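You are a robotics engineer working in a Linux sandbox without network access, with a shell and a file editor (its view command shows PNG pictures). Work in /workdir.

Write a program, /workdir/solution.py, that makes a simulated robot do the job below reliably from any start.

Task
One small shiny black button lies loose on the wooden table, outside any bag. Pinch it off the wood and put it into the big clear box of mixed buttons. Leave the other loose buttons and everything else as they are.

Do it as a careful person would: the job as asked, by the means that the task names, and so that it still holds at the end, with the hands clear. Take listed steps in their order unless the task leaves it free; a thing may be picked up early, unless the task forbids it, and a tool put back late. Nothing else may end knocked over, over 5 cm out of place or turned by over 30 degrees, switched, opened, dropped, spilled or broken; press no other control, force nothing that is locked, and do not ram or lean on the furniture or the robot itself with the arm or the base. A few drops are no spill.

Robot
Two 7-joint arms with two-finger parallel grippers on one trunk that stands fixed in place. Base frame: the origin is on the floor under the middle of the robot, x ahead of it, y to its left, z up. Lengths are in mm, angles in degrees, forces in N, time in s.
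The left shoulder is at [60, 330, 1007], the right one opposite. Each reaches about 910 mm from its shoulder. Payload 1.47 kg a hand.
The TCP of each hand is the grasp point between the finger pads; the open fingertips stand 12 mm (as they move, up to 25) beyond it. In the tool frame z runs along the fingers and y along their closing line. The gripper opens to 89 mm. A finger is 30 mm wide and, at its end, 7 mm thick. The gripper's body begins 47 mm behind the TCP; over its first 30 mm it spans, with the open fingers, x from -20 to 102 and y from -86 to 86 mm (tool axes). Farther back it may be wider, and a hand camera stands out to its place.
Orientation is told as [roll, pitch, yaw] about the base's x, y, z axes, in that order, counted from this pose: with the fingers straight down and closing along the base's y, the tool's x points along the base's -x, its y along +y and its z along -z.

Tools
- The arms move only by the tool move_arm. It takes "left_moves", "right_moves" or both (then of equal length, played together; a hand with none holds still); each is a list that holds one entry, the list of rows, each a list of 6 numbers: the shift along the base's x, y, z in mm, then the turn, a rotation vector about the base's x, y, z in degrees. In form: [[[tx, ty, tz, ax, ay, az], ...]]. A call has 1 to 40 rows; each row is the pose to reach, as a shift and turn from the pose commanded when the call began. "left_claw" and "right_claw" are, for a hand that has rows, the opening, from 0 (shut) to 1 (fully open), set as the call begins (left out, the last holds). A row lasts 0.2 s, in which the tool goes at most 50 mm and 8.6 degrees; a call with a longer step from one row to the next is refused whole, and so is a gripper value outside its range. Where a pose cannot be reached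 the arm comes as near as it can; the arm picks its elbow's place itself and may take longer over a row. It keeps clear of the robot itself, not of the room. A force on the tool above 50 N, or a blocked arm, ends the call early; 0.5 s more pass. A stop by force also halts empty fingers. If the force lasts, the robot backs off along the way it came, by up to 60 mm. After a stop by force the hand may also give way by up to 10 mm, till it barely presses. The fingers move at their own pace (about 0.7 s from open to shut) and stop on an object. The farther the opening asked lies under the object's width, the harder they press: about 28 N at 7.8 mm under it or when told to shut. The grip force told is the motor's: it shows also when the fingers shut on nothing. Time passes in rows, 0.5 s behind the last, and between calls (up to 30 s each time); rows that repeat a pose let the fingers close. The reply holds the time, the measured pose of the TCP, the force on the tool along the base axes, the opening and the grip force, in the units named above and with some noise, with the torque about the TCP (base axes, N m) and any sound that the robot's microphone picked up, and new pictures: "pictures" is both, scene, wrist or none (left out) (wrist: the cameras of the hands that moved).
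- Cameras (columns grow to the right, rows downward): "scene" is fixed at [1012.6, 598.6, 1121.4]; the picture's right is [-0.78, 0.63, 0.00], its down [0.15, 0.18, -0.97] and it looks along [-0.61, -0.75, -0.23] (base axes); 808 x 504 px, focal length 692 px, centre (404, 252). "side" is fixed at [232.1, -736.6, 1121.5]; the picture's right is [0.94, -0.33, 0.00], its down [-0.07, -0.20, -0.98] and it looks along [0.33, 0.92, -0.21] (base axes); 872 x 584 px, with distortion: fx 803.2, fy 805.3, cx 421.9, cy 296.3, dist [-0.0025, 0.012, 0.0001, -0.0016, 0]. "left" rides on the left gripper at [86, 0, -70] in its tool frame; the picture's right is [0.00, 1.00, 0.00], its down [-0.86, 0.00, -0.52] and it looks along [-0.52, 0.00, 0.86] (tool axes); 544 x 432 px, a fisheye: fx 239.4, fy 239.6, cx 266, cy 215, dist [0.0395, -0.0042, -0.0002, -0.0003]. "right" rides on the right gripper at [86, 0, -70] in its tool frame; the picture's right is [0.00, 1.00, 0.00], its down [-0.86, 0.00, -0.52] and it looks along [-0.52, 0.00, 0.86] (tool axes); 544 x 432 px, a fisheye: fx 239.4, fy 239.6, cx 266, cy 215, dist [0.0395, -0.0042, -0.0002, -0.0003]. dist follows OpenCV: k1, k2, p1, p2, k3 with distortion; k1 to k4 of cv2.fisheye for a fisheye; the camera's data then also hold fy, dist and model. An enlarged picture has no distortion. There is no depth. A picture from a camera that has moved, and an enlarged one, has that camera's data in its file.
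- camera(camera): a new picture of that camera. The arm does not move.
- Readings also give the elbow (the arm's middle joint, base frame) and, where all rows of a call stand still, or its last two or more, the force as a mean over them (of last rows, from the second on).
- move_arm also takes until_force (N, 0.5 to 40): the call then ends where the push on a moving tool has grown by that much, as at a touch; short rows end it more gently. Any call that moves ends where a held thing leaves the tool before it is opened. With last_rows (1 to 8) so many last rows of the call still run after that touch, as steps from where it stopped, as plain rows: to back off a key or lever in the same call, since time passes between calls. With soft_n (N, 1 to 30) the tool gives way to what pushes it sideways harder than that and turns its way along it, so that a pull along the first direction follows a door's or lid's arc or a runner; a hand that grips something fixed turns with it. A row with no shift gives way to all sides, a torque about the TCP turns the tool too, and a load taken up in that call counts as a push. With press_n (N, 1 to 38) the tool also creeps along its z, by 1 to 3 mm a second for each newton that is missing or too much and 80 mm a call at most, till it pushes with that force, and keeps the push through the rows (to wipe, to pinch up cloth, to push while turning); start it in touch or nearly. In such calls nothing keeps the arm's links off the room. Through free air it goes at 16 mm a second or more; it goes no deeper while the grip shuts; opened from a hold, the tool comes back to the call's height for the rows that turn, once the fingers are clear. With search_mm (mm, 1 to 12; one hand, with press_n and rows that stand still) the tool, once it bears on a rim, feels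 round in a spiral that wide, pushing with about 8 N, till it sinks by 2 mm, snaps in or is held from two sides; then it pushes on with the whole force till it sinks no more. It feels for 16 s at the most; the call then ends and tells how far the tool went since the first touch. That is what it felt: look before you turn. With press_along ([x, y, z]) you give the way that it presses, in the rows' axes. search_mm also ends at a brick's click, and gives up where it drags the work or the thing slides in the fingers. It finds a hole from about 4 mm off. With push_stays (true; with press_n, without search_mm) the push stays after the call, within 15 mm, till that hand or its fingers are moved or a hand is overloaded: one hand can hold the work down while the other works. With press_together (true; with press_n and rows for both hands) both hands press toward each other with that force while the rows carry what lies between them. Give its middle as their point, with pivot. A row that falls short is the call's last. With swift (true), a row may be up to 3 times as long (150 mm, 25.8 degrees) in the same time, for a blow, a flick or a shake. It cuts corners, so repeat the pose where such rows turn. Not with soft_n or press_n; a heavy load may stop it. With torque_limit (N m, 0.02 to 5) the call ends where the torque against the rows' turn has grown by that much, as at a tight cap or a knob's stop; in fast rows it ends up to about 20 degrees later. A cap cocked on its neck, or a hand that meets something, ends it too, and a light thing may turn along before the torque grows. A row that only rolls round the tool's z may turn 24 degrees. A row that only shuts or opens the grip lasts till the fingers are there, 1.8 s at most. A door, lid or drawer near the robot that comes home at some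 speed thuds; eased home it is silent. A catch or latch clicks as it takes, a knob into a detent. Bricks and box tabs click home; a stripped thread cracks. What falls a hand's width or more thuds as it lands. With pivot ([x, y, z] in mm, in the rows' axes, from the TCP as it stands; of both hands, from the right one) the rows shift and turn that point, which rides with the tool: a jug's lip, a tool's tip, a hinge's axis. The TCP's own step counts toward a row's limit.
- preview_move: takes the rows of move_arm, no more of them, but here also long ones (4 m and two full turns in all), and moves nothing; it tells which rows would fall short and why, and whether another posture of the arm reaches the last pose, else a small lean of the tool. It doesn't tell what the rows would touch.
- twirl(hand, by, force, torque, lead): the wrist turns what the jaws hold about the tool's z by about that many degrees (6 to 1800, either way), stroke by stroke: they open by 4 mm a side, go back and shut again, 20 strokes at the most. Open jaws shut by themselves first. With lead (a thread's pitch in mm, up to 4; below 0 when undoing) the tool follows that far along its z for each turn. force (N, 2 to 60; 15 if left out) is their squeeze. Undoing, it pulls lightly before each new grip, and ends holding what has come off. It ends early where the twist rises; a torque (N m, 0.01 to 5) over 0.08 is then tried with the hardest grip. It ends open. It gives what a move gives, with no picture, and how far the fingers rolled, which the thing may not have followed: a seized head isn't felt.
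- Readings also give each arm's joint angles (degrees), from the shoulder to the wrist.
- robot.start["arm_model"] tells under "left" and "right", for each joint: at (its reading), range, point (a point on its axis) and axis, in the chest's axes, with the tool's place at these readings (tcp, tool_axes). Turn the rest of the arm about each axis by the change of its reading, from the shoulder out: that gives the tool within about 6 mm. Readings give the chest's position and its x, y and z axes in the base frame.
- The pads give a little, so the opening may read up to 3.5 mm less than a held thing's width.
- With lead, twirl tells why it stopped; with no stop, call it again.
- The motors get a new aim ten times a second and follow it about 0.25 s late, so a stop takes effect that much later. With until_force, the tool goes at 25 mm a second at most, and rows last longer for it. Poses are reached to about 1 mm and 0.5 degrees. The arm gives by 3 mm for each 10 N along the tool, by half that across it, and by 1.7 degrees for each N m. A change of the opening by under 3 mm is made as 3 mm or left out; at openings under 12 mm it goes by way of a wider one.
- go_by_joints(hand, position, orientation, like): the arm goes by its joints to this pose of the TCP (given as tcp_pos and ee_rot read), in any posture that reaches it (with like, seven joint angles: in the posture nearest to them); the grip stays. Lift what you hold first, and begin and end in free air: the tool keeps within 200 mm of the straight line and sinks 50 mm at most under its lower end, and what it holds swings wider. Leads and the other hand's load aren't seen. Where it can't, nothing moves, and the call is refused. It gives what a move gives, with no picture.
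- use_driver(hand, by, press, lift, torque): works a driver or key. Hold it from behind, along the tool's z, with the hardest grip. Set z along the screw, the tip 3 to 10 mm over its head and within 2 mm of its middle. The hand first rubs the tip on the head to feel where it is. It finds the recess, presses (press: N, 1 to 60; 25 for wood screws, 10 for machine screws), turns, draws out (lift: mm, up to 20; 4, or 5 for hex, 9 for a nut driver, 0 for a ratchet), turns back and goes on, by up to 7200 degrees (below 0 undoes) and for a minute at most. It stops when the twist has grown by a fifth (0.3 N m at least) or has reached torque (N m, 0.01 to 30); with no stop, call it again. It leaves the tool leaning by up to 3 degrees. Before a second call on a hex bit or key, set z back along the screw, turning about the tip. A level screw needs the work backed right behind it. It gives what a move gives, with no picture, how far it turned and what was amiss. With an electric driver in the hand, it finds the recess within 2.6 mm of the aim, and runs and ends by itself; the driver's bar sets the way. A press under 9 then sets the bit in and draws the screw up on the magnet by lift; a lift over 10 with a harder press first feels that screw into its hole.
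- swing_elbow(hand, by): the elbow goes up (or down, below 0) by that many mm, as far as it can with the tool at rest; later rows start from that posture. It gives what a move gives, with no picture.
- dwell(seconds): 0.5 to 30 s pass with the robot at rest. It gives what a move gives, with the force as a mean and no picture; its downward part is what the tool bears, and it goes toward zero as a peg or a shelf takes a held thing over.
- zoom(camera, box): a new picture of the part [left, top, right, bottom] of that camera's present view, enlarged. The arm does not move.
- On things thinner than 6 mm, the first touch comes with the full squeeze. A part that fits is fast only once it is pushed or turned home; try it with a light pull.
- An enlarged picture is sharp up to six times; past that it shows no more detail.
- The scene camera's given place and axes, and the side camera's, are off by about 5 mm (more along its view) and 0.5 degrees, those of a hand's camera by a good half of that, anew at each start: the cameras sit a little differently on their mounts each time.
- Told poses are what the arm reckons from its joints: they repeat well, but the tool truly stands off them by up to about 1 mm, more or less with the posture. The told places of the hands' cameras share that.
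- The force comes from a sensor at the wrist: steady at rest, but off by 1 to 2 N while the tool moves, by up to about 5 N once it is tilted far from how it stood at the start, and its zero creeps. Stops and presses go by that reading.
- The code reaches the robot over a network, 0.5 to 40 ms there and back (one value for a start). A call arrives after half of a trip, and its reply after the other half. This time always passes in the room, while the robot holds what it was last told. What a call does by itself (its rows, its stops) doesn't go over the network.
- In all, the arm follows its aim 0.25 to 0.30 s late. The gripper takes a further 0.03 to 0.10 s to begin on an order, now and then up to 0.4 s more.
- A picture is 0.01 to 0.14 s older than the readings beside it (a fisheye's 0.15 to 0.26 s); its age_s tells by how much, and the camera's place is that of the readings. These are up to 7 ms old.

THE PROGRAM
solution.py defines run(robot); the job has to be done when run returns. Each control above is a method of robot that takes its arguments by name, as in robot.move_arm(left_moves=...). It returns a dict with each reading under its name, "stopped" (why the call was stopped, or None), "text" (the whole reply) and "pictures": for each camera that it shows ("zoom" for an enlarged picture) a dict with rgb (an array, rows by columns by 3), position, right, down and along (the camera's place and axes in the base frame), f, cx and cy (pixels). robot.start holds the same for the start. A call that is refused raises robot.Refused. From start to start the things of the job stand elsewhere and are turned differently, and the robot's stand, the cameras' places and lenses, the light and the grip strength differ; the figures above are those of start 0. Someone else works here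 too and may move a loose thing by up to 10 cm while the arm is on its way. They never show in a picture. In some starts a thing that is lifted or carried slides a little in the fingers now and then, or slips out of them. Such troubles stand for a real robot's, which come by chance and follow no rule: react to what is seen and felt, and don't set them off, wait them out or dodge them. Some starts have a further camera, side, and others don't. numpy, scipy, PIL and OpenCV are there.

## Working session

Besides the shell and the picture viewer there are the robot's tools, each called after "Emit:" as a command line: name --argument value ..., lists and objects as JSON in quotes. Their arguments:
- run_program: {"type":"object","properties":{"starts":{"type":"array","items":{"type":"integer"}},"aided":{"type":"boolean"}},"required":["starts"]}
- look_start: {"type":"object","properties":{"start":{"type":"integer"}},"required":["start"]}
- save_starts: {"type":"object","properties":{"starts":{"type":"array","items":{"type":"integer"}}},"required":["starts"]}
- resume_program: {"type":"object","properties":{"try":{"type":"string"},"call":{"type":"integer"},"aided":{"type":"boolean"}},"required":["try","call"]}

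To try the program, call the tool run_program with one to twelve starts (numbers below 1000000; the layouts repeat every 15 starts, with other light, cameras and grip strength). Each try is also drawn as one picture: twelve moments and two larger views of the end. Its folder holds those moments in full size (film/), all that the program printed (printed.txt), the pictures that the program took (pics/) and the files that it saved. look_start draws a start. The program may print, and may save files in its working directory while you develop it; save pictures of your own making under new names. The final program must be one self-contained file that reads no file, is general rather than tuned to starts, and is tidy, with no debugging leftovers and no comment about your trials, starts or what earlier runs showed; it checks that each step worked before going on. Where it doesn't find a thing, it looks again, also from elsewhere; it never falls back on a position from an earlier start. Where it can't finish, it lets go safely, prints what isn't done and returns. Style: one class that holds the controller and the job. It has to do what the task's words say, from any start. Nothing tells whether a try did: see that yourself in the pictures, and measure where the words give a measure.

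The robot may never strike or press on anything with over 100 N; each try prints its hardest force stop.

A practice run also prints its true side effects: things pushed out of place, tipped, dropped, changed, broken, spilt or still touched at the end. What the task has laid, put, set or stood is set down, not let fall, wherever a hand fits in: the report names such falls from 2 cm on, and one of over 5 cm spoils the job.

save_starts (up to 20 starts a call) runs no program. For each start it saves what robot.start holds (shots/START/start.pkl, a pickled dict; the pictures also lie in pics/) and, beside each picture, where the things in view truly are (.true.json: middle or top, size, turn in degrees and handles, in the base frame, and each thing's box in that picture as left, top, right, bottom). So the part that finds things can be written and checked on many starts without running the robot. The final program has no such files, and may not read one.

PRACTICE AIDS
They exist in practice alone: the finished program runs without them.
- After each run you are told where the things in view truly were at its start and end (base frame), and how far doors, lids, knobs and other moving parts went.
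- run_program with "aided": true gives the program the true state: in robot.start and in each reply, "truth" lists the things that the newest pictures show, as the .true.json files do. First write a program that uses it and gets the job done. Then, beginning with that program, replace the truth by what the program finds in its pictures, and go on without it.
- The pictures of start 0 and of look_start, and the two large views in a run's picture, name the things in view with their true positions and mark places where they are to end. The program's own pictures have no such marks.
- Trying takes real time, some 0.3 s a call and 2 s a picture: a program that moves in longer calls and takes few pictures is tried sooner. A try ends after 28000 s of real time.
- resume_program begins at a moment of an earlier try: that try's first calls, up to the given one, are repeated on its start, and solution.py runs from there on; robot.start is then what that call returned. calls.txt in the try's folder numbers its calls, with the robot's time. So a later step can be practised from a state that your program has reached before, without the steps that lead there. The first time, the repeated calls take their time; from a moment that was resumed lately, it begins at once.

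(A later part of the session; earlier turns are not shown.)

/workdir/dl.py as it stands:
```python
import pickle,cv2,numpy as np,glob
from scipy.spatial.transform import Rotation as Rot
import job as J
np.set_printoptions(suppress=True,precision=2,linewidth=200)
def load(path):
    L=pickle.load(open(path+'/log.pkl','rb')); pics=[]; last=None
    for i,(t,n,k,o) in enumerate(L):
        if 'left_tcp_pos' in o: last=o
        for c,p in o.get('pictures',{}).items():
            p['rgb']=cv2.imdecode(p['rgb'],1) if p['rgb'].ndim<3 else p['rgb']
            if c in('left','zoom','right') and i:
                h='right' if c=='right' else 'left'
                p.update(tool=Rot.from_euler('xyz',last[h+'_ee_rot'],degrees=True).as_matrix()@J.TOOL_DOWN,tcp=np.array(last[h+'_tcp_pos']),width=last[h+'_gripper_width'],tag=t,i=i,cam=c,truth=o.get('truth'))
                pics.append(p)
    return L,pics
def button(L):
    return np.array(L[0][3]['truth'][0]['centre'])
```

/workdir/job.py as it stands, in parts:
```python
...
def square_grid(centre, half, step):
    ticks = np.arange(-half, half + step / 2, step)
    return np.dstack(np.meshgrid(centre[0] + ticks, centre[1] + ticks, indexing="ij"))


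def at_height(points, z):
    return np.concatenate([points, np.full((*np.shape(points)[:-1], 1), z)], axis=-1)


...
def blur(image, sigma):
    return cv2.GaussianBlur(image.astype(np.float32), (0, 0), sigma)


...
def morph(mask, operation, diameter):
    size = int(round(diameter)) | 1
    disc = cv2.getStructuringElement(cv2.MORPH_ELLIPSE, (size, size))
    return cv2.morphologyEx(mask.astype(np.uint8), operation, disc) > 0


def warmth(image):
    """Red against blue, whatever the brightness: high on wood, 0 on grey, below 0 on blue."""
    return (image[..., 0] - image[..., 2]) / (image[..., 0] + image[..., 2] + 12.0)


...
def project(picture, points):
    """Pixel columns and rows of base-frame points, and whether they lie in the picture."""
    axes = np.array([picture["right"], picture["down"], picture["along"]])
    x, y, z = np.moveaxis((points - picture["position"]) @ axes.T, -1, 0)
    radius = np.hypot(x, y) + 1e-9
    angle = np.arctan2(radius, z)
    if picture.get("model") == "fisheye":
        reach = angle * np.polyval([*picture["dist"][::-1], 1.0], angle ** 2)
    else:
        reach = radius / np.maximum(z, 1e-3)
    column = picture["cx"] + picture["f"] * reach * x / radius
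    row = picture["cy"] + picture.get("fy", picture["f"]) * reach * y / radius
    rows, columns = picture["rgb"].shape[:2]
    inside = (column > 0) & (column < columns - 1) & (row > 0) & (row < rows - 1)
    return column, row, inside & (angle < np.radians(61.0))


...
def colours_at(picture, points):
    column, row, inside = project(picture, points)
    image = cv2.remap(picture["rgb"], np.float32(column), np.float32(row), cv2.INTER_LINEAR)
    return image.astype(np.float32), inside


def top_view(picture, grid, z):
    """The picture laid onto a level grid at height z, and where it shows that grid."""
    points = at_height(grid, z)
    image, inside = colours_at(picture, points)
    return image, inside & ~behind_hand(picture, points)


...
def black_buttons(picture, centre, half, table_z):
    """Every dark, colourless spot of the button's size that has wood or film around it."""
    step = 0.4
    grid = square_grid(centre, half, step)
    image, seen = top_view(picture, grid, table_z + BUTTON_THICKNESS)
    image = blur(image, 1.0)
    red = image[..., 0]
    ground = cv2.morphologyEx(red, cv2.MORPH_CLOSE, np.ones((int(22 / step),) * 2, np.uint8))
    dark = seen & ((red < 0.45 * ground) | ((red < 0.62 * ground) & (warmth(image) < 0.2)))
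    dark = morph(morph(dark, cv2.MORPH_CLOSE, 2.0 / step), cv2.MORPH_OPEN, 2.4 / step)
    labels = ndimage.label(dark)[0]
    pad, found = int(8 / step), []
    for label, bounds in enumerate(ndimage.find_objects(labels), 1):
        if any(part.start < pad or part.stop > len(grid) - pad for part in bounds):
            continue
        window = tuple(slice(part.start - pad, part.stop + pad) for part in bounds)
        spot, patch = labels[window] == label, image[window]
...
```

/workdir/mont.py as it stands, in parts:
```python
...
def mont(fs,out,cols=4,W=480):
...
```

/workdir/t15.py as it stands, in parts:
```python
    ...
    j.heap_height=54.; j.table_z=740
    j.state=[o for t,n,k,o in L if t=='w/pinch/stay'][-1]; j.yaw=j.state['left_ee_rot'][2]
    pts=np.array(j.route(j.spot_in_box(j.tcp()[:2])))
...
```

Emit:
run_program --starts '[29,30,35,4,37,13]' --aided true

```text
start 29: the program ran to its end; ended at 159 s after 103 calls; force stops 0; side effects: none; picture: runs/027_start29/film.png
truly, at the start (base frame, mm): small button middle [421.0, 186.0, 741.0], turned -65.0 degrees; button box middle [722.0, -71.0, 779.0], turned -44.0 degrees; baseball cap middle [578.0, 316.0, 768.0]; large button middle [608.0, 43.0, 742.0], turned 52.0 degrees; large button middle [625.0, 71.0, 742.0], turned 12.0 degrees; zip bag middle [581.0, 124.0, 740.0]; large button middle [652.0, 87.0, 742.0], turned -28.0 degrees; small button middle [692.0, 108.0, 741.0], turned 79.0 degrees
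truly, at the end (base frame, mm): small button middle [680.0, -24.0, 790.0], turned -71.0 degrees; button box middle [722.0, -71.0, 779.0], turned -44.0 degrees; zip bag middle [581.0, 124.0, 740.0]; baseball cap middle [578.0, 316.0, 768.0]; large button middle [625.0, 71.0, 742.0], turned 12.0 degrees; large button middle [608.0, 43.0, 742.0], turned 52.0 degrees; large button middle [652.0, 87.0, 742.0], turned -28.0 degrees; small button middle [692.0, 108.0, 741.0], turned 79.0 degrees; zip bag middle [720.0, 133.0, 741.0]; zip bag middle [752.0, 191.0, 740.0]; zip bag middle [752.0, 209.0, 741.0]; zip bag middle [776.0, 124.0, 743.0]; zip bag middle [784.0, 235.0, 742.0]; large button middle [778.0, 39.0, 742.0], turned 110.0 degrees; bag of large cream buttons middle [822.0, 83.0, 753.0], turned -45.0 degrees; bag of a few white buttons middle [803.0, 285.0, 743.0], turned -45.0 degrees
Done: the black button is in the box.
top=72 at [-31.  -26.6] 0.025 0.018 0.044 0.029 0.028 0.049 0.019 0.020 0.550 0.000 top=64 at [-49.9  11.9] pinch:ok carry:ok set_down:ok(64) 0.047 0.000 table_is_clear:ok

start 30: the program ran to its end; ended at 122 s after 85 calls; force stops 0; side effects: none; picture: runs/027_start30/film.png
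truly, at the start (base frame, mm): small button middle [443.0, 164.0, 741.0], turned 13.0 degrees; button box middle [652.0, -70.0, 779.0], turned -44.0 degrees; large button middle [538.0, 44.0, 742.0], turned 52.0 degrees; baseball cap middle [507.0, 317.0, 768.0]; large button middle [554.0, 71.0, 742.0], turned 12.0 degrees; large button middle [581.0, 87.0, 742.0], turned -28.0 degrees; zip bag middle [511.0, 124.0, 740.0]; small button middle [621.0, 109.0, 741.0], turned 79.0 degrees; large button middle [708.0, 40.0, 742.0], turned 110.0 degrees
truly, at the end (base frame, mm): small button middle [653.0, -43.0, 799.0], turned 53.0 degrees; button box middle [652.0, -70.0, 779.0], turned -44.0 degrees; zip bag middle [511.0, 124.0, 740.0]; large button middle [581.0, 87.0, 742.0], turned -28.0 degrees; large button middle [554.0, 71.0, 742.0], turned 12.0 degrees; baseball cap middle [507.0, 317.0, 768.0]; small button middle [621.0, 109.0, 741.0], turned 79.0 degrees; large button middle [538.0, 44.0, 742.0], turned 52.0 degrees; zip bag middle [649.0, 133.0, 741.0]; zip bag middle [681.0, 191.0, 740.0]; zip bag middle [681.0, 209.0, 741.0]; zip bag middle [705.0, 124.0, 743.0]; zip bag middle [713.0, 235.0, 742.0]; large button middle [708.0, 40.0, 742.0], turned 110.0 degrees; bag of large cream buttons middle [751.0, 84.0, 753.0], turned -45.0 degrees; bag of blue buttons middle [769.0, 117.0, 746.0], turned -45.0 degrees
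Done: the black button is in the box.
top=69 at [ 8.7 10. ] 0.016 0.010 0.019 0.009 0.557 0.000 top=61 at [-3.1 17. ] pinch:ok carry:ok set_down:ok(61) 0.000 table_is_clear:ok

start 35: the program ran to its end; ended at 416 s after 439 calls; force stops 0; side effects: none; picture: runs/027_start35/film.png
truly, at the start (base frame, mm): small button middle [415.0, 275.0, 741.0], turned 134.0 degrees; button box middle [722.0, 0.0, 779.0], turned -44.0 degrees; baseball cap middle [577.0, 387.0, 768.0]; zip bag middle [581.0, 195.0, 740.0]; large button middle [625.0, 142.0, 742.0], turned 12.0 degrees; large button middle [652.0, 158.0, 742.0], turned -28.0 degrees; zip bag middle [752.0, 280.0, 741.0]; small button middle [692.0, 179.0, 741.0], turned 79.0 degrees; large button middle [608.0, 114.0, 742.0], turned 52.0 degrees; zip bag middle [720.0, 204.0, 741.0]; zip bag middle [752.0, 262.0, 740.0]; zip bag middle [783.0, 306.0, 742.0]; bag of a few white buttons middle [802.0, 356.0, 743.0], turned -45.0 degrees; zip bag middle [776.0, 195.0, 743.0]
truly, at the end (base frame, mm): small button middle [689.0, 36.0, 799.0], turned -91.0 degrees; button box middle [723.0, 0.0, 779.0], turned -44.0 degrees; zip bag middle [582.0, 197.0, 740.0]; large button middle [608.0, 114.0, 742.0], turned 52.0 degrees; large button middle [625.0, 142.0, 742.0], turned 12.0 degrees; large button middle [652.0, 158.0, 742.0], turned -28.0 degrees; small button middle [692.0, 179.0, 741.0], turned 79.0 degrees; baseball cap middle [577.0, 387.0, 768.0]; zip bag middle [720.0, 204.0, 741.0]; zip bag middle [776.0, 195.0, 743.0]; zip bag middle [752.0, 262.0, 740.0]; large button middle [778.0, 110.0, 742.0], turned 110.0 degrees; zip bag middle [752.0, 280.0, 741.0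]; bag of large cream buttons middle [822.0, 154.0, 753.0], turned -45.0 degrees; zip bag middle [783.0, 306.0, 742.0]; bag of blue buttons middle [839.0, 188.0, 746.0], turned -45.0 degrees
Done: the black button is in the box.
top=70 at [-27.6 -26.7] 0.022 0.032 0.026 0.031 0.040 0.035 0.055 0.564 0.000 top=60 at [-50.9   2.6] pinch:ok carry:NO(h=48 w=0.0 out=63 heap=60.0) pinch:ok carry:NO(h=84 w=0.0 out=37 heap=60.0) pinch:ok carry:NO(h=83 w=0.0 out=26 heap=60.0) pinch:NO(h=-0 w=2.7 out=65 heap=60.0) pinch:NO(h=11 w=24.1 out=61 heap=60.0) pinch:NO(h=0 w=24.1 out=57 heap=60.0) pinch:NO(h=0 w=24.1 out=62 heap=60.0) pinch:NO(h=0 w=24.1 out=58 heap=60.0) pinch:NO(h=-1 w=2.7 out=64 heap=60.0) pinch:ok carry:ok set_down:ok(60) 0.000 table_is_clear:ok

start 4: the program ran to its end; ended at 121 s after 85 calls; force stops 0; side effects: none; picture: runs/027_start4/film.png
truly, at the start (base frame, mm): small button middle [474.0, 209.0, 741.0], turned -42.0 degrees; button box middle [722.0, -71.0, 779.0], turned -44.0 degrees; large button middle [608.0, 43.0, 742.0], turned 52.0 degrees; large button middle [625.0, 71.0, 742.0], turned 12.0 degrees; baseball cap middle [578.0, 316.0, 768.0]; zip bag middle [581.0, 124.0, 740.0]; large button middle [652.0, 87.0, 742.0], turned -28.0 degrees; small button middle [692.0, 108.0, 741.0], turned 79.0 degrees
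truly, at the end (base frame, mm): small button middle [719.0, -55.0, 795.0], turned 22.0 degrees; button box middle [722.0, -71.0, 779.0], turned -44.0 degrees; zip bag middle [581.0, 124.0, 740.0]; baseball cap middle [578.0, 316.0, 768.0]; large button middle [625.0, 71.0, 742.0], turned 12.0 degrees; large button middle [608.0, 43.0, 742.0], turned 52.0 degrees; large button middle [652.0, 87.0, 742.0], turned -28.0 degrees; small button middle [692.0, 108.0, 741.0], turned 79.0 degrees; zip bag middle [720.0, 133.0, 741.0]; zip bag middle [752.0, 191.0, 740.0]; zip bag middle [752.0, 209.0, 741.0]; zip bag middle [776.0, 124.0, 743.0]; zip bag middle [784.0, 235.0, 742.0]; large button middle [778.0, 39.0, 742.0], turned 110.0 degrees; bag of large cream buttons middle [822.0, 83.0, 753.0], turned -45.0 degrees; bag of a few white buttons middle [803.0, 285.0, 743.0], turned -45.0 degrees
Done: the black button is in the box.
top=70 at [ 0.2 11.9] 0.013 0.008 0.014 0.011 0.534 0.001 top=64 at [-11.    2.7] pinch:ok carry:ok set_down:ok(64) 0.000 table_is_clear:ok

start 37: the program ran to its end; ended at 133 s after 89 calls; force stops 0; side effects: none; picture: runs/027_start37/film.png
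truly, at the start (base frame, mm): small button middle [407.0, 206.0, 741.0], turned -171.0 degrees; button box middle [722.0, -71.0, 779.0], turned -44.0 degrees; baseball cap middle [578.0, 316.0, 768.0]
truly, at the end (base frame, mm): small button middle [736.0, -60.0, 798.0], turned 82.0 degrees; button box middle [722.0, -71.0, 779.0], turned -44.0 degrees; zip bag middle [581.0, 124.0, 740.0]; baseball cap middle [578.0, 316.0, 768.0]; large button middle [625.0, 71.0, 742.0], turned 12.0 degrees; large button middle [608.0, 43.0, 742.0], turned 52.0 degrees; large button middle [652.0, 87.0, 742.0], turned -28.0 degrees; small button middle [692.0, 108.0, 741.0], turned 79.0 degrees; zip bag middle [720.0, 133.0, 741.0]; zip bag middle [752.0, 191.0, 740.0]; zip bag middle [752.0, 209.0, 741.0]; zip bag middle [776.0, 124.0, 743.0]; zip bag middle [784.0, 235.0, 742.0]; large button middle [778.0, 39.0, 742.0], turned 110.0 degrees; bag of large cream buttons middle [822.0, 83.0, 753.0], turned -45.0 degrees; bag of a few white buttons middle [803.0, 285.0, 743.0], turned -45.0 degrees
Done: the black button is in the box.
top=68 at [2.7 9.3] 0.017 0.008 0.012 0.011 0.010 0.534 0.000 top=62 at [ -5.5 -22. ] pinch:ok carry:ok set_down:ok(62) 0.000 table_is_clear:ok

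start 13: the program ran to its end; ended at 122 s after 80 calls; force stops 0; side effects: none; picture: runs/027_start13/film.png
truly, at the start (base frame, mm): small button middle [401.0, 169.0, 741.0], turned -130.0 degrees; button box middle [687.0, -106.0, 779.0], turned -44.0 degrees; baseball cap middle [542.0, 281.0, 768.0]; zip bag middle [546.0, 89.0, 740.0]; large button middle [590.0, 36.0, 742.0], turned 12.0 degrees; large button middle [573.0, 8.0, 742.0], turned 52.0 degrees; large button middle [616.0, 52.0, 742.0], turned -28.0 degrees; small button middle [656.0, 73.0, 741.0], turned 79.0 degrees; zip bag middle [685.0, 98.0, 741.0]; zip bag middle [716.0, 174.0, 741.0]; zip bag middle [716.0, 156.0, 740.0]; zip bag middle [748.0, 200.0, 742.0]
truly, at the end (base frame, mm): small button middle [665.0, -62.0, 788.0], turned -111.0 degrees; button box middle [687.0, -106.0, 779.0], turned -44.0 degrees; baseball cap middle [542.0, 281.0, 768.0]; zip bag middle [546.0, 89.0, 740.0]; large button middle [590.0, 36.0, 742.0], turned 12.0 degrees; large button middle [616.0, 52.0, 742.0], turned -28.0 degrees; large button middle [573.0, 8.0, 742.0], turned 52.0 degrees; small button middle [656.0, 73.0, 741.0], turned 79.0 degrees; zip bag middle [685.0, 98.0, 741.0]; zip bag middle [716.0, 174.0, 741.0]; zip bag middle [716.0, 156.0, 740.0]; zip bag middle [741.0, 89.0, 743.0]; zip bag middle [748.0, 200.0, 742.0]; bag of a few white buttons middle [767.0, 250.0, 743.0], turned -45.0 degrees; large button middle [743.0, 4.0, 742.0], turned 110.0 degrees; bag of large cream buttons middle [787.0, 48.0, 753.0], turned -45.0 degrees
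Done: the black button is in the box.
top=68 at [ 2.7 11. ] 0.015 0.017 0.005 0.022 0.518 0.000 top=62 at [-43.2   6.7] pinch:ok carry:ok set_down:ok(62) 0.001 table_is_clear:ok
```

```bash
cd /workdir; grep -vE "scan|look_from|/look |>> (route|fit_box)" runs/027_start35/log.txt | sed -n '/carry False/,$p' | cut -c1-230 | sed 's/w\/pinch\///; s/stopped in row/STOP/; s/(left hand): the force on the tool changed by as much as w//; s/np.float64//g; s/np.True_/T/g; s/np.False_/F/g' | tail -135 | cut -c1-170
```

```text
   >> plan_pinch (55, -9) 
196 straddle/travel move_arm 6 183.9  [578.8, 134.8, 867.6] 54.9 [0.1, -0.1, 0.0] 24.1 0.0 
197 straddle/feel_down move_arm 31 189.9 STOP 28 (left hand): the force on the tool changed by as much as  [579.1, 135.1, 765.3] 54.9 [-0.1, 0.3, 0.5] 24.1 0.1 
200 straddle/enlarge zoom  None       [([582.0, 144.0, 741.0], 0)]
   >> between_jaws [-9.5  2.5] 
201 straddle/travel move_arm 2 192.0  [577.0, 135.9, 781.9] 55.3 [0.1, -0.1, -0.2] 24.1 0.0 
202 straddle/feel_down move_arm 10 193.8 STOP 6  [577.1, 136.5, 765.4] 55.3 [0.6, -0.1, 0.2] 24.1 0.1 
205 straddle/enlarge zoom  None       [([582.0, 144.0, 741.0], 0)]
   >> between_jaws [-9.5  0. ] 
206 stay move_arm 1 195.7  [577.1, 136.6, 765.4] 54.9 [-0.6, 0.2, 2.3] 23.5 0.1 
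207 stay move_arm 4 197.4  [577.2, 136.6, 765.6] 54.9 [-0.7, 0.2, 4.0] 11.9 27.6 
   >> pinch True h=0 w=11.9 out=67 heap=60.0
210 w/carry move_arm 9 201.1 STOP 5 (left hand): the held thing left the tool; the commanded p [606.9, 107.4, 848.1] 54.9 [0.1, 0.4, -0.4] 0.0 22.7 
   >> carry False h=83 w=0.0 out=26 heap=60.0
211 let_go/stay move_arm 5 203.1  [607.0, 107.5, 848.2] 54.9 [0.3, 0.3, -0.3] 24.1 0.0 
212 let_go/rise move_arm 7 205.0  [607.1, 107.7, 868.0] 54.9 [0.7, 0.0, -0.2] 24.1 0.0 
   >> seen [{'place': array([577.9, 131.5]), 'width': (6.338649833089384), 'axis': array([-0.3,  1. ]), 'free': (1.0), 'on_wood': T}]
217 travel move_arm 3 207.4  [627.4, 202.5, 868.3] 55.0 [0.3, 0.5, 0.0] 24.1 0.0 
220 w/buttons_on_table/enlarge zoom  None       [([573.0, 130.0, 746.0], 90)]
   >> seen [{'place': array([577.5, 129.1]), 'width': (7.833150126360391), 'axis': array([-0.5,  0.9]), 'free': (1.0), 'on_wood': T}]
   >> plan_pinch (45, 0) 
221 straddle/travel move_arm 2 209.5  [577.0, 129.1, 868.1] 45.3 [0.7, 0.4, -0.3] 24.1 0.0 
222 straddle/feel_down move_arm 31 215.2 STOP 26 (left hand): the force on the tool changed by as much as  [577.4, 129.4, 773.1] 44.7 [-0.1, 0.9, -0.3] 23.5 0.0 
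225 straddle/enlarge zoom  None       [([573.0, 130.0, 746.0], 90)]
   >> between_jaws [5.  3.8] 
226 straddle/travel move_arm 2 217.2  [571.6, 127.9, 790.2] 45.2 [0.2, 0.4, -0.3] 24.1 0.2 
227 straddle/feel_down move_arm 12 219.5 STOP 9  [571.5, 127.5, 765.5] 45.2 [0.5, 0.2, 0.2] 24.1 0.1 
230 straddle/enlarge zoom  None       [([573.0, 130.0, 746.0], 90)]
   >> between_jaws [-9.8 -0.2] 
231 straddle/travel move_arm 2 221.5  [578.7, 135.2, 781.2] 44.8 [0.0, -0.1, -0.4] 24.1 0.1 
232 straddle/feel_down move_arm 9 223.3 STOP 6  [578.4, 134.5, 765.2] 45.0 [0.5, -0.4, 0.5] 24.1 0.3 
235 straddle/enlarge zoom  None       [([573.0, 130.0, 746.0], 90)]
   >> between_jaws [1.2 0.8] 
236 stay move_arm 1 225.1  [578.5, 134.7, 765.1] 45.0 [-0.1, 0.3, 2.1] 23.5 0.1 
237 stay move_arm 4 226.8  [578.3, 134.7, 764.8] 45.0 [0.1, 0.3, 2.6] 2.7 25.0 
   >> pinch False h=-0 w=2.7 out=65 heap=60.0
238 let_go/stay move_arm 5 228.6  [579.2, 134.1, 765.3] 45.0 [1.4, -0.7, 2.4] 24.1 0.1 
239 let_go/rise move_arm 9 230.9  [578.3, 135.1, 788.2] 45.0 [0.2, 0.1, -0.6] 24.1 0.1 
240 let_go/rise move_arm 2 231.8  [577.6, 135.0, 866.8] 45.0 [0.4, 0.1, -0.4] 24.1 0.0 
   >> seen [{'place': array([578.8, 130.3]), 'width': (5.683110489875668), 'axis': array([-0.8, -0.6]), 'free': (1.0), 'on_wood': T}]
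261 travel move_arm 5 240.0  [639.8, 190.6, 869.3] 44.9 [0.8, -0.1, 0.4] 24.1 0.0 
264 w/buttons_on_table/enlarge zoom  None       [([573.0, 130.0, 746.0], 90)]
   >> seen [{'place': array([578.2, 128.8]), 'width': (7.494938470320643), 'axis': array([-0.8,  0.7]), 'free': (1.0), 'on_wood': T}]
   >> plan_pinch (45, 0) 
265 straddle/travel move_arm 2 242.1  [578.5, 129.8, 868.7] 45.1 [0.4, 0.5, -0.1] 24.1 0.2 
266 straddle/feel_down move_arm 31 247.6 STOP 25 (left hand): the force on the tool changed by as much as  [578.9, 129.0, 776.5] 44.9 [0.4, -0.2, -0.3] 24.1 0.0 
269 straddle/enlarge zoom  None       [([573.0, 130.0, 746.0], 90)]
   >> between_jaws None 
   >> pinch False h=11 w=24.1 out=61 heap=60.0
270 let_go/stay move_arm 5 250.2  [578.9, 129.1, 776.6] 44.9 [0.4, 0.0, -0.2] 24.1 0.1 
271 let_go/rise move_arm 9 252.6  [578.5, 129.1, 801.3] 45.0 [0.2, -0.1, -0.1] 24.1 0.0 
272 let_go/rise move_arm 2 253.7  [578.4, 128.9, 868.4] 44.9 [0.1, 0.0, -0.2] 24.1 0.0 
   >> seen [{'place': array([576.7, 129.4]), 'width': (6.18150697769669), 'axis': array([-0.7, -0.7]), 'free': (1.0), 'on_wood': T}]
304 travel move_arm 6 265.9  [637.6, 190.2, 868.2] 44.9 [0.0, -0.2, -0.4] 24.1 0.0 
307 w/buttons_on_table/enlarge zoom  None       [([573.0, 130.0, 746.0], 90)]
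   >> seen [{'place': array([577.8, 128.6]), 'width': (8.39524499141388), 'axis': array([-1. , -0.1]), 'free': (1.0), 'on_wood': T}]
   >> plan_pinch (135, -4) 
308 straddle/travel move_arm 12 270.1  [581.0, 125.5, 868.6] 135.3 [0.4, 0.1, -0.3] 24.1 0.0 
309 straddle/feel_down move_arm 31 276.1 STOP 28 (left hand): the force on the tool changed by as much as  [581.2, 125.1, 765.3] 135.1 [0.0, 0.0, 0.2] 24.1 0.1 
312 straddle/enlarge zoom  None       [([573.0, 130.0, 746.0], 90)]
   >> between_jaws None 
   >> pinch False h=0 w=24.1 out=57 heap=60.0
313 let_go/stay move_arm 5 278.7  [581.1, 125.1, 765.3] 135.1 [-0.1, 0.0, -0.2] 24.1 0.1 
314 let_go/rise move_arm 9 281.1  [580.5, 125.3, 789.7] 134.6 [0.4, -0.2, -0.6] 24.1 0.0 
315 let_go/rise move_arm 2 282.0  [580.4, 125.3, 867.6] 135.1 [0.3, 0.0, -0.6] 24.1 0.0 
   >> seen [{'place': array([578.8, 130.3]), 'width': (6.145536417669679), 'axis': array([-0.8, -0.6]), 'free': (1.0), 'on_wood': T}]
336 travel move_arm 5 292.6  [640.0, 191.3, 868.8] 45.0 [0.3, 0.1, -0.2] 24.1 0.1 
339 w/buttons_on_table/enlarge zoom  None       [([573.0, 130.0, 746.0], 90)]
   >> seen [{'place': array([577.5, 128.5]), 'width': (8.556697790958891), 'axis': array([-1. , -0.1]), 'free': (1.0), 'on_wood': T}]
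   >> plan_pinch (45, 0) 
340 straddle/travel move_arm 2 295.4  [578.0, 129.1, 868.2] 45.0 [-0.2, -0.1, 0.0] 24.1 0.1 
341 straddle/feel_down move_arm 31 301.5 STOP 28 (left hand): the force on the tool changed by as much as  [577.3, 129.5, 765.3] 45.0 [0.1, 0.3, 0.3] 24.1 0.1 
344 straddle/enlarge zoom  None       [([573.0, 130.0, 746.0], 90)]
   >> between_jaws None 
   >> pinch False h=0 w=24.1 out=62 heap=60.0
345 let_go/stay move_arm 5 304.1  [577.3, 129.4, 765.3] 45.0 [0.1, 0.2, 0.0] 24.1 0.1 
346 let_go/rise move_arm 9 306.5  [577.4, 128.8, 789.9] 45.0 [0.3, 0.0, -0.3] 24.1 0.0 
347 let_go/rise move_arm 2 307.4  [577.0, 129.2, 867.1] 45.0 [0.4, 0.3, -0.6] 24.1 0.0 
   >> seen [{'place': array([578.2, 130.3]), 'width': (5.600272712660232), 'axis': array([-0.7, -0.7]), 'free': (1.0), 'on_wood': T}]
351 travel move_arm 2 310.2  [638.7, 189.8, 868.9] 44.7 [0.2, -0.1, -0.5] 24.1 0.1 
354 w/buttons_on_table/enlarge zoom  None       [([573.0, 130.0, 746.0], 90)]
   >> seen [{'place': array([577.6, 128.6]), 'width': (8.685578051685418), 'axis': array([-1. , -0.2]), 'free': (1.0), 'on_wood': T}]
   >> plan_pinch (150, -4) 
355 straddle/travel move_arm 14 314.7  [581.2, 127.3, 867.2] 150.3 [0.5, 0.1, -0.6] 24.1 0.0 
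356 straddle/feel_down move_arm 31 320.9 STOP 28 (left hand): the force on the tool changed by as much as  [581.1, 127.3, 765.4] 150.1 [-0.2, 0.1, 0.4] 24.1 0.1 
359 straddle/enlarge zoom  None       [([573.0, 130.0, 746.0], 90)]
   >> between_jaws None 
   >> pinch False h=0 w=24.1 out=58 heap=60.0
360 let_go/stay move_arm 5 324.2  [581.2, 127.2, 765.4] 150.1 [0.0, -0.2, 0.2] 24.1 0.1 
361 let_go/rise move_arm 9 326.6  [581.7, 127.5, 789.4] 150.1 [0.0, 0.2, -0.1] 24.1 0.0 
362 let_go/rise move_arm 2 327.7  [581.9, 127.9, 868.5] 149.6 [0.2, -0.1, -0.3] 24.1 0.1 
   >> seen [{'place': array([579. , 130.4]), 'width': (5.299355645650547), 'axis': array([-0.8, -0.6]), 'free': (1.0), 'on_wood': T}]
383 travel move_arm 5 338.4  [639.5, 191.1, 869.8] 44.6 [0.0, 0.0, -0.4] 24.1 0.1 
386 w/buttons_on_table/enlarge zoom  None       [([573.0, 130.0, 746.0], 90)]
   >> seen [{'place': array([577.8, 128.3]), 'width': (8.946096911048661), 'axis': array([-1. , -0.1]), 'free': (1.0), 'on_wood': T}]
   >> plan_pinch (15, -2) 
387 straddle/travel move_arm 4 341.8  [576.9, 127.9, 866.7] 15.4 [0.2, 0.1, -0.3] 24.1 0.2 
388 straddle/feel_down move_arm 31 347.8 STOP 28 (left hand): the force on the tool changed by as much as  [577.0, 128.3, 765.7] 14.9 [0.3, 0.3, 0.4] 24.1 0.0 
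391 straddle/enlarge zoom  None       [([573.0, 130.0, 746.0], 90)]
   >> between_jaws [1.  1.2] 
392 straddle/travel move_arm 2 349.9  [573.7, 128.2, 781.7] 14.9 [-0.3, 0.0, 0.1] 24.1 0.1 
393 straddle/feel_down move_arm 10 351.6 STOP 6  [573.7, 127.9, 765.4] 14.9 [-0.1, 0.2, 0.1] 24.1 0.1 
396 straddle/enlarge zoom  None       [([573.0, 130.0, 746.0], 90)]
   >> between_jaws [-3.8  0.8] 
397 stay move_arm 1 353.4  [573.7, 127.8, 765.4] 14.9 [-0.7, 0.4, 2.0] 24.1 0.4 
398 stay move_arm 4 355.4  [573.4, 128.4, 764.7] 14.9 [-0.7, 0.1, 3.1] 2.7 25.0 
   >> pinch False h=-1 w=2.7 out=64 heap=60.0
399 let_go/stay move_arm 5 357.1  [573.7, 127.4, 765.3] 14.9 [0.0, -1.0, 2.9] 23.5 0.1 
400 let_go/rise move_arm 9 359.4  [573.4, 128.6, 787.7] 14.9 [0.3, 0.1, -0.4] 24.1 0.1 
401 let_go/rise move_arm 2 360.4  [572.9, 128.4, 867.7] 14.9 [-0.1, 0.4, -0.6] 24.1 0.0 
   >> seen [{'place': array([578.8, 127. ]), 'width': (5.382587624533672), 'axis': array([-1. , -0.1]), 'free': (1.0), 'on_wood': T}]
405 travel move_arm 3 362.6  [661.4, 148.7, 869.5] 15.0 [-0.2, -0.7, 0.3] 24.1 0.1 
408 w/buttons_on_table/enlarge zoom  None       [([573.0, 128.0, 746.0], 90)]
   >> seen [{'place': array([577. , 126.9]), 'width': (5.643633685127349), 'axis': array([-1. ,  0.3]), 'free': (1.0), 'on_wood': T}]
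   >> plan_pinch (165, 3) 
409 straddle/travel move_arm 19 368.1  [573.9, 126.6, 868.3] 165.2 [0.3, 0.2, -0.1] 24.1 0.1 
410 straddle/feel_down move_arm 31 374.2 STOP 28 (left hand): the force on the tool changed by as much as  [574.0, 127.2, 765.2] 165.1 [-0.1, 0.1, -0.1] 24.1 0.0 
413 straddle/enlarge zoom  None       [([573.0, 128.0, 746.0], 90)]
   >> between_jaws [-2.8 -1.5] 
414 straddle/travel move_arm 2 376.2  [568.5, 129.8, 781.5] 165.1 [-0.1, -0.3, 0.0] 24.1 0.0 
415 straddle/feel_down move_arm 10 378.0 STOP 6  [568.1, 130.0, 765.6] 165.1 [0.0, -0.6, 0.4] 24.1 0.0 
418 straddle/enlarge zoom  None       [([573.0, 128.0, 746.0], 90)]
   >> between_jaws [ 2.8 -1. ] 
419 stay move_arm 1 379.8  [568.3, 130.0, 765.5] 165.1 [-0.6, 0.1, 2.2] 24.1 0.0 
420 stay move_arm 4 381.3  [569.1, 130.2, 764.7] 164.8 [-0.9, 0.7, 4.1] 2.7 25.0 
   >> pinch True h=-1 w=2.7 out=69 heap=60.0
423 w/carry move_arm 9 386.7  [687.0, 38.1, 834.9] 165.3 [0.2, 0.2, -0.2] 2.7 25.2 
   >> carry True h=69 w=2.7 out=-80 heap=60.0
426 w/set_down/feel_down move_arm 2 390.6  [686.9, 38.1, 828.1] 164.8 [0.0, 0.0, 0.0] 2.7 24.4 
427 w/set_down/let_go/stay move_arm 5 392.6  [686.9, 38.1, 828.1] 164.8 [-0.1, 0.2, 0.0] 24.1 0.1 
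428 w/set_down/let_go/rise move_arm 9 394.9  [686.8, 38.3, 851.7] 164.8 [-0.2, 0.1, -0.1] 24.1 0.0 
429 w/set_down/let_go/rise move_arm 1 395.6  [686.7, 37.9, 867.9] 165.3 [-0.2, 0.0, -0.6] 24.1 0.1 
   >> set_down True h=102 w=24.1 out=-80 heap=60.0
   >> stirred 0.0 
   >> table_is_clear True h=275 w=24.1 out=111 heap=60.0
```

```bash
cd /workdir; cat t20.py; python3 t20.py 027_start35
```

```text
from dl import *; from mont import mont
import sys
ims=[]
L,P=load('runs/'+sys.argv[1])
for p in P:
    if 'straddle' in p['tag'] and p['cam']=='zoom' and len(ims)<24:
        grid=J.square_grid((0,0),32,.2); pts=p['tcp']+J.at_height(grid,J.TIP)@p['tool'].T
        im=J.colours_at(p,pts)[0]
        b=[t for t in p['truth'] if t['name']=='small button' and t['size'][0]==12][0]['centre']; tr=((np.array(b)-p['tcp'])@p['tool'])[:2]
        print(p['i'],tr)
        w=J.warmth(J.blur(im,1.2))
        ims+= [np.clip(im*1.5,0,255).astype(np.uint8)[...,::-1].copy(),cv2.applyColorMap(np.clip(w*400+40,0,255).astype(np.uint8),cv2.COLORMAP_TURBO)]
        cv2.putText(ims[-2],f"{p['i']}",(2,18),0,.6,(0,255,255),2)
mont(ims,'v/m.png',6,280)
69 [2.86 1.9 ]
74 [ 1.09 -0.71]
102 [-7.36  2.75]
107 [-7.41 -1.11]
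200 [-8.99  2.85]
205 [-8.97 -0.03]
225 [2.71 3.81]
230 [-2.83 -0.36]
235 [7.18 0.42]
269 [3.49 4.7 ]
312 [-9.13  2.35]
344 [2.62 3.43]
```

View /workdir/v/m.png

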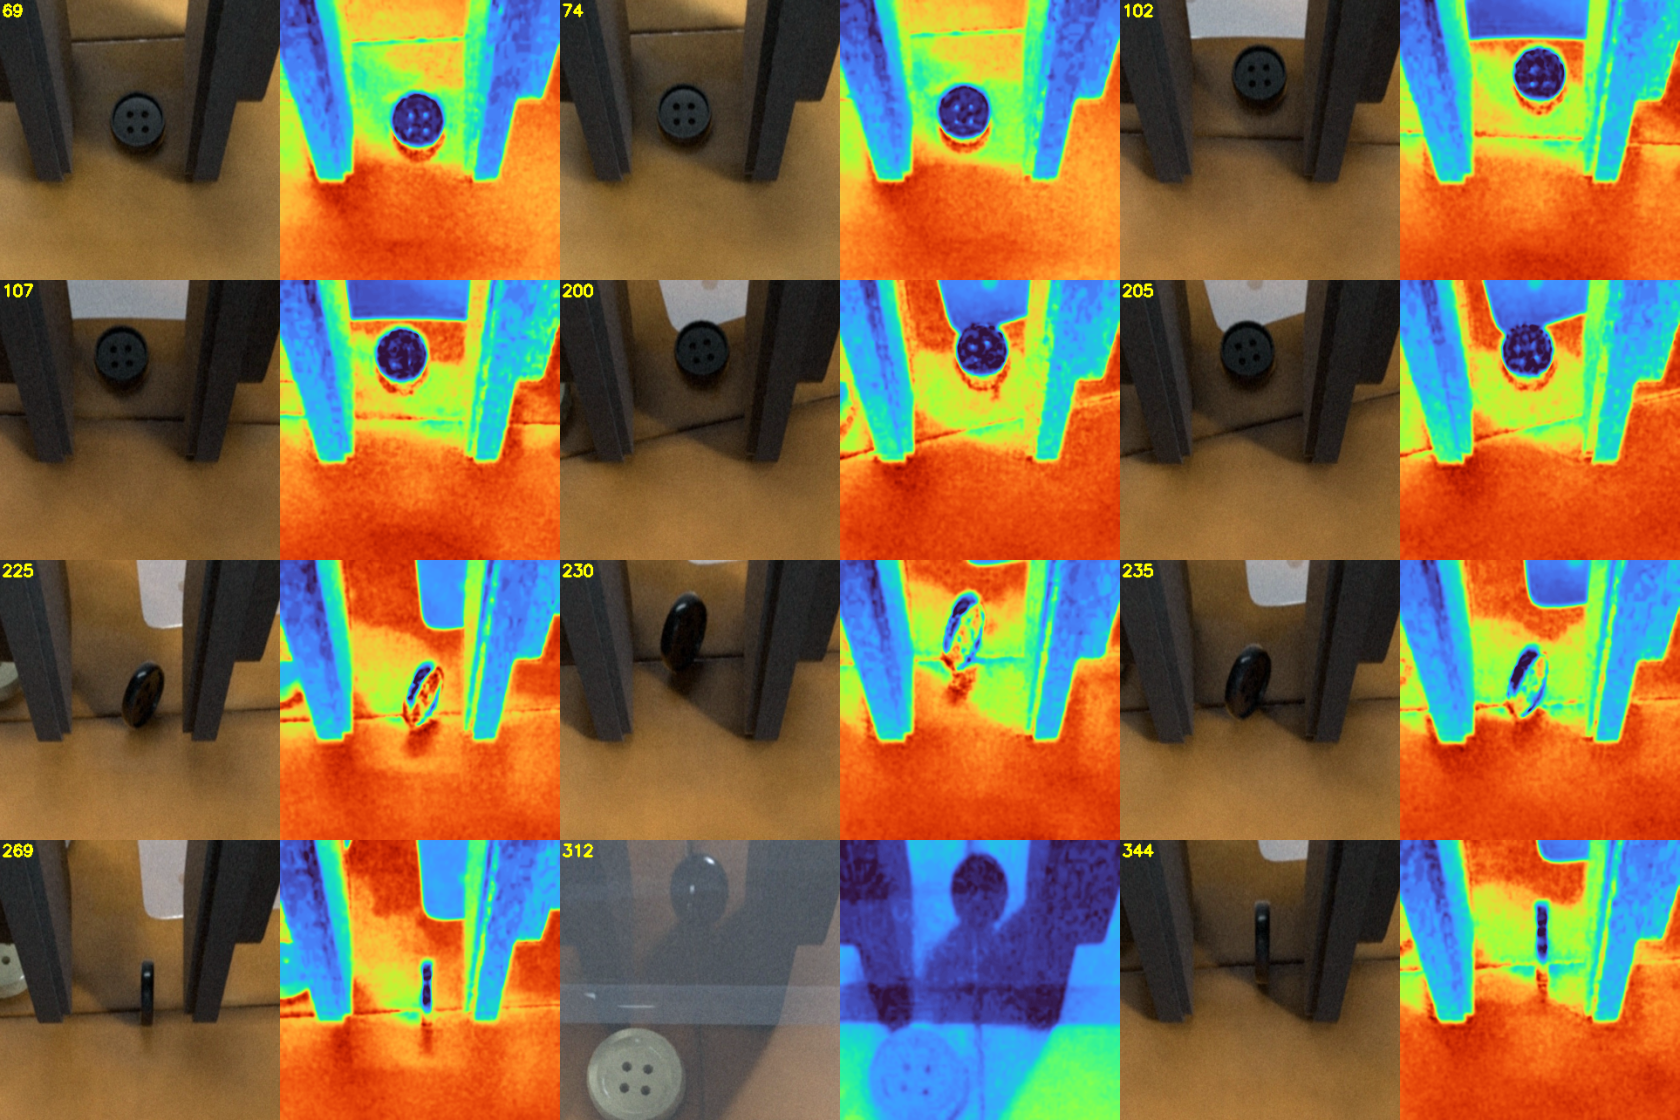

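```bash
cd /workdir; cat > t33.py <<'EOF'
from dl import *; from mont import mont
import sys
L,P=load('runs/'+sys.argv[1]); ims=[]
for p in P:
    if p['cam']=='zoom' and 'pinch' in p['tag'] and 'buttons_on_table' in p['tag']:
        b=[t for t in p['truth'] if t['name']=='small button' and t['size'][0]==12][0]
        g=J.square_grid(b['centre'][:2],20,.14)
        im=np.clip(J.colours_at(p,J.at_height(g,743.))[0]*1.3,0,255).astype(np.uint8)[::-1,::-1,::-1].copy()
        print(p['i'],b['centre'],b.get('tilt'),b.get('turn'),np.array(p['position']).round(), [ (x['width'].round(1),x['axis'].round(2),x['place'].round(1)) for x in J.black_buttons(p,np.array(b['centre'][:2]),40,740.)])
        cv2.putText(im,f"{p['i']}",(2,18),0,.6,(0,255,255),2); ims.append(im)
mont(ims,'v/m2.png',5,280)
EOF
python3 t33.py 027_start35
```

```text
64 [415.0, 275.0, 741.0] 0 None [419. 274. 946.] [(np.float64(11.5), array([-0.96,  0.29]), array([417.6, 274.9]))]
97 [565.0, 158.0, 741.0] 0 None [570. 157. 939.] [(np.float64(11.5), array([-0.97,  0.25]), array([568., 157.]))]
195 [582.0, 144.0, 741.0] 0 None [584. 144. 941.] [(np.float64(11.7), array([-0.95, -0.32]), array([583.7, 142.2]))]
220 [573.0, 130.0, 746.0] 90 None [578. 131. 939.] [(np.float64(7.6), array([-0.57,  0.82]), array([577.7, 129. ]))]
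264 [573.0, 130.0, 746.0] 90 None [579. 130. 938.] [(np.float64(7.4), array([-0.77,  0.64]), array([578.3, 128.9]))]
307 [573.0, 130.0, 746.0] 90 None [577. 129. 939.] [(np.float64(8.5), array([-1.  ,  0.04]), array([578. , 128.5]))]
339 [573.0, 130.0, 746.0] 90 None [580. 130. 940.] []
354 [573.0, 130.0, 746.0] 90 None [578. 129. 939.] [(np.float64(8.6), array([-0.97, -0.24]), array([577.5, 128.7]))]
386 [573.0, 130.0, 746.0] 90 None [578. 130. 940.] [(np.float64(8.9), array([-0.98,  0.22]), array([578. , 128.4]))]
408 [573.0, 128.0, 746.0] 90 None [579. 127. 939.] []
```

View /workdir/v/m2.png

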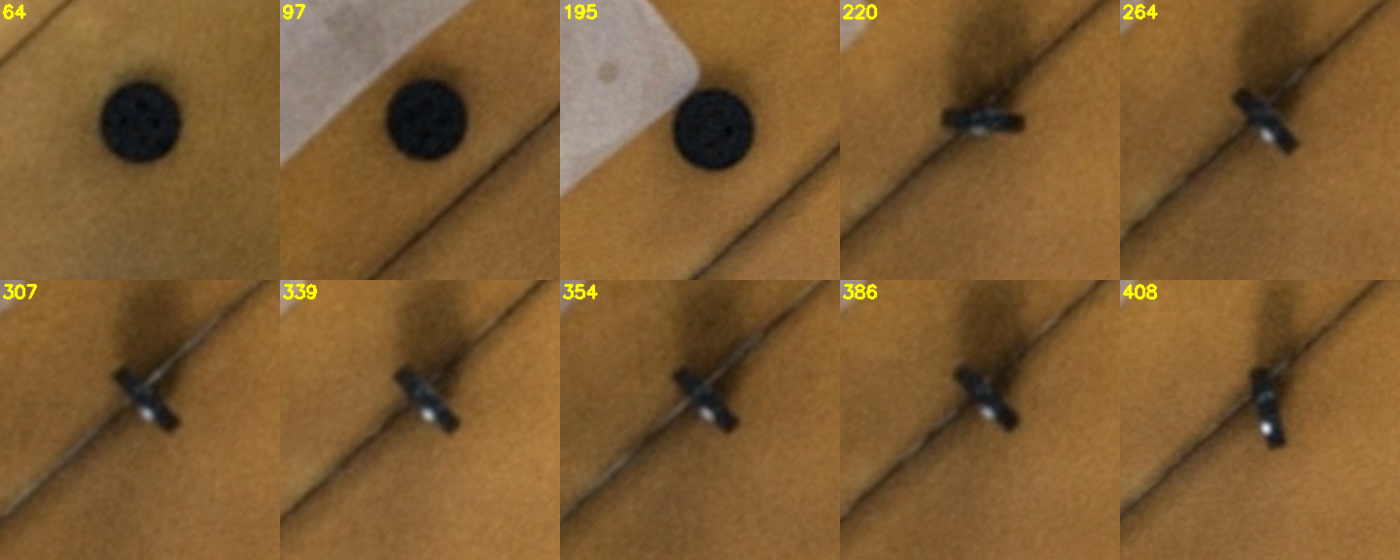

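```bash
cd /workdir; cat > t34.py <<'EOF'
from dl import *
import sys, pickle
tops=[];jaws=[]
for r in sorted(glob.glob('runs/0*')):
    try: L,P=load(r)
    except Exception as e: continue
    for p in P:
        if p['cam']!='zoom' or not p['truth']: continue
        b=[t for t in p['truth'] if t['name']=='small button' and t['size'][0]==12]
        if not b: continue
        b=b[0]; q={k:v for k,v in p.items() if k!='truth'}; q.update(run=r[5:],b=b)
        if 'straddle' in p['tag']: jaws.append(q)
        elif 'buttons_on_table' in p['tag'] and 'pinch' in p['tag']: tops.append(q)
print(len(tops),len(jaws), sum(q['b'].get('tilt',0)>30 for q in tops), sum(q['b'].get('tilt',0)>30 for q in jaws))
print(tops[0]['b'])
pickle.dump((tops,jaws),open('cases.pkl','wb'))
EOF
python3 t34.py
```

```text
73 151 7 11
{'name': 'small button', 'centre': [455.0, 189.0, 741.0], 'size': [12.0, 12.0, 3.0], 'yaw': 50.0, 'tilt': 0, 'foot_top_z': [740.0, 743.0]}
```

```bash
cd /workdir; cat > t35.py <<'EOF'
from dl import *
import pickle,re,inspect
tops,jaws=pickle.load(open('cases.pkl','rb'))
src=inspect.getsource(J.black_buttons)
def variant(a):
    ns=dict(J.__dict__); exec(src.replace('red < 0.45 * ground',f'red < {a} * ground'),ns); return ns['black_buttons']
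for a in (0.45,0.35,0.3,0.25):
    f=variant(a); flat=[];edge=[];miss=[]
    for q in tops:
        c=np.array(q['b']['centre'][:2]); r=[x for x in f(q,c,50,740.) if np.linalg.norm(x['place']-c)<15]
        if not r: miss.append((q['run'],q['i'])); continue
        (edge if q['b']['tilt']>30 else flat).append((round(r[0]['width'],1),round(np.degrees(np.arctan2(*r[0]['axis'][::-1]))%180)))
    print(a,'flat width',np.percentile([x[0] for x in flat],[0,10,50,100]),'edge',[(float(a),b) for a,b in edge],'miss',miss)
EOF
python3 t35.py; ls; ls shots | head -50
```

```text
0.45 flat width [11.3 11.4 11.6 12. ] edge [(7.6, 125), (7.4, 140), (8.5, 178), (8.6, 14), (8.9, 167)] miss [('027_start35', 339), ('027_start35', 408)]
0.35 flat width [10.7 11.  11.1 12. ] edge [] miss [('027_start35', 220), ('027_start35', 264), ('027_start35', 307), ('027_start35', 339), ('027_start35', 354), ('027_start35', 386), ('027_start35', 408)]
0.3 flat width [10.4 10.7 10.9 12. ] edge [] miss [('027_start35', 220), ('027_start35', 264), ('027_start35', 307), ('027_start35', 339), ('027_start35', 354), ('027_start35', 386), ('027_start35', 408)]
0.25 flat width [10.   10.4  10.55 12.  ] edge [] miss [('027_start35', 220), ('027_start35', 264), ('027_start35', 307), ('027_start35', 339), ('027_start35', 354), ('027_start35', 386), ('027_start35', 408)]
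__pycache__
base.py
blobs.pkl
cases.pkl
data.py
devwrap.py
dl.py
exp1.py
exp2.py
exp3.py
exp4.py
exp5.py
exp6.py
explore8.py
geo.py
hd.py
jaws.pkl
job.py
job_v1.py
job_v2.py
job_v3.py
mont.py
ov.py
pics
runs
shots
solution.py
start0
t1.py
t10.py
t11.py
t12.py
t13.py
t14.py
t15.py
t16.py
t17.py
t18.py
t19.py
t2.py
t20.py
t21.py
t22.py
t23.py
t24.py
t25.py
t26.py
t3.py
t30.py
t31.py
t32.py
t33.py
t34.py
t35.py
t4.py
t5.py
t6.py
t7.py
t8.py
t9.py
v
vis.py
0
1
10
11
12
13
14
2
3
4
5
6
7
8
9
```

```bash
cd /workdir; cat > t36.py <<'EOF'
from dl import *; from mont import mont
import pickle
tops,jaws=pickle.load(open('cases.pkl','rb'))
ims=[]
for q in [q for q in tops if q['b']['tilt']>30][::2]:
    g=J.square_grid(q['b']['centre'][:2],20,.4)
    im=J.blur(J.top_view(q,g,743.)[0],1.0); red=im[...,0]
    ground=cv2.morphologyEx(red,cv2.MORPH_CLOSE,np.ones((55,55),np.uint8))
    w=J.warmth(im)
    dark=(red<.45*ground)|((red<.62*ground)&(w<.2))
    d2=J.morph(J.morph(dark,cv2.MORPH_CLOSE,5),cv2.MORPH_OPEN,6)
    cm=lambda x:cv2.applyColorMap(np.clip(x*255,0,255).astype(np.uint8),cv2.COLORMAP_TURBO)
    ims+=[np.clip(im*1.3,0,255).astype(np.uint8)[...,::-1].copy(),cm(red/ground),cm(w*1.6+.1),cm(dark*.5+d2*.4),cm((w<.5*np.median(w))*.9)]
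    print(np.median(w))
mont([cv2.resize(i,(240,240),interpolation=0) for i in ims],'v/m.png',5,240)
EOF
python3 t36.py
```

```text
0.42546
0.4211029
0.42174768
0.42194754
```

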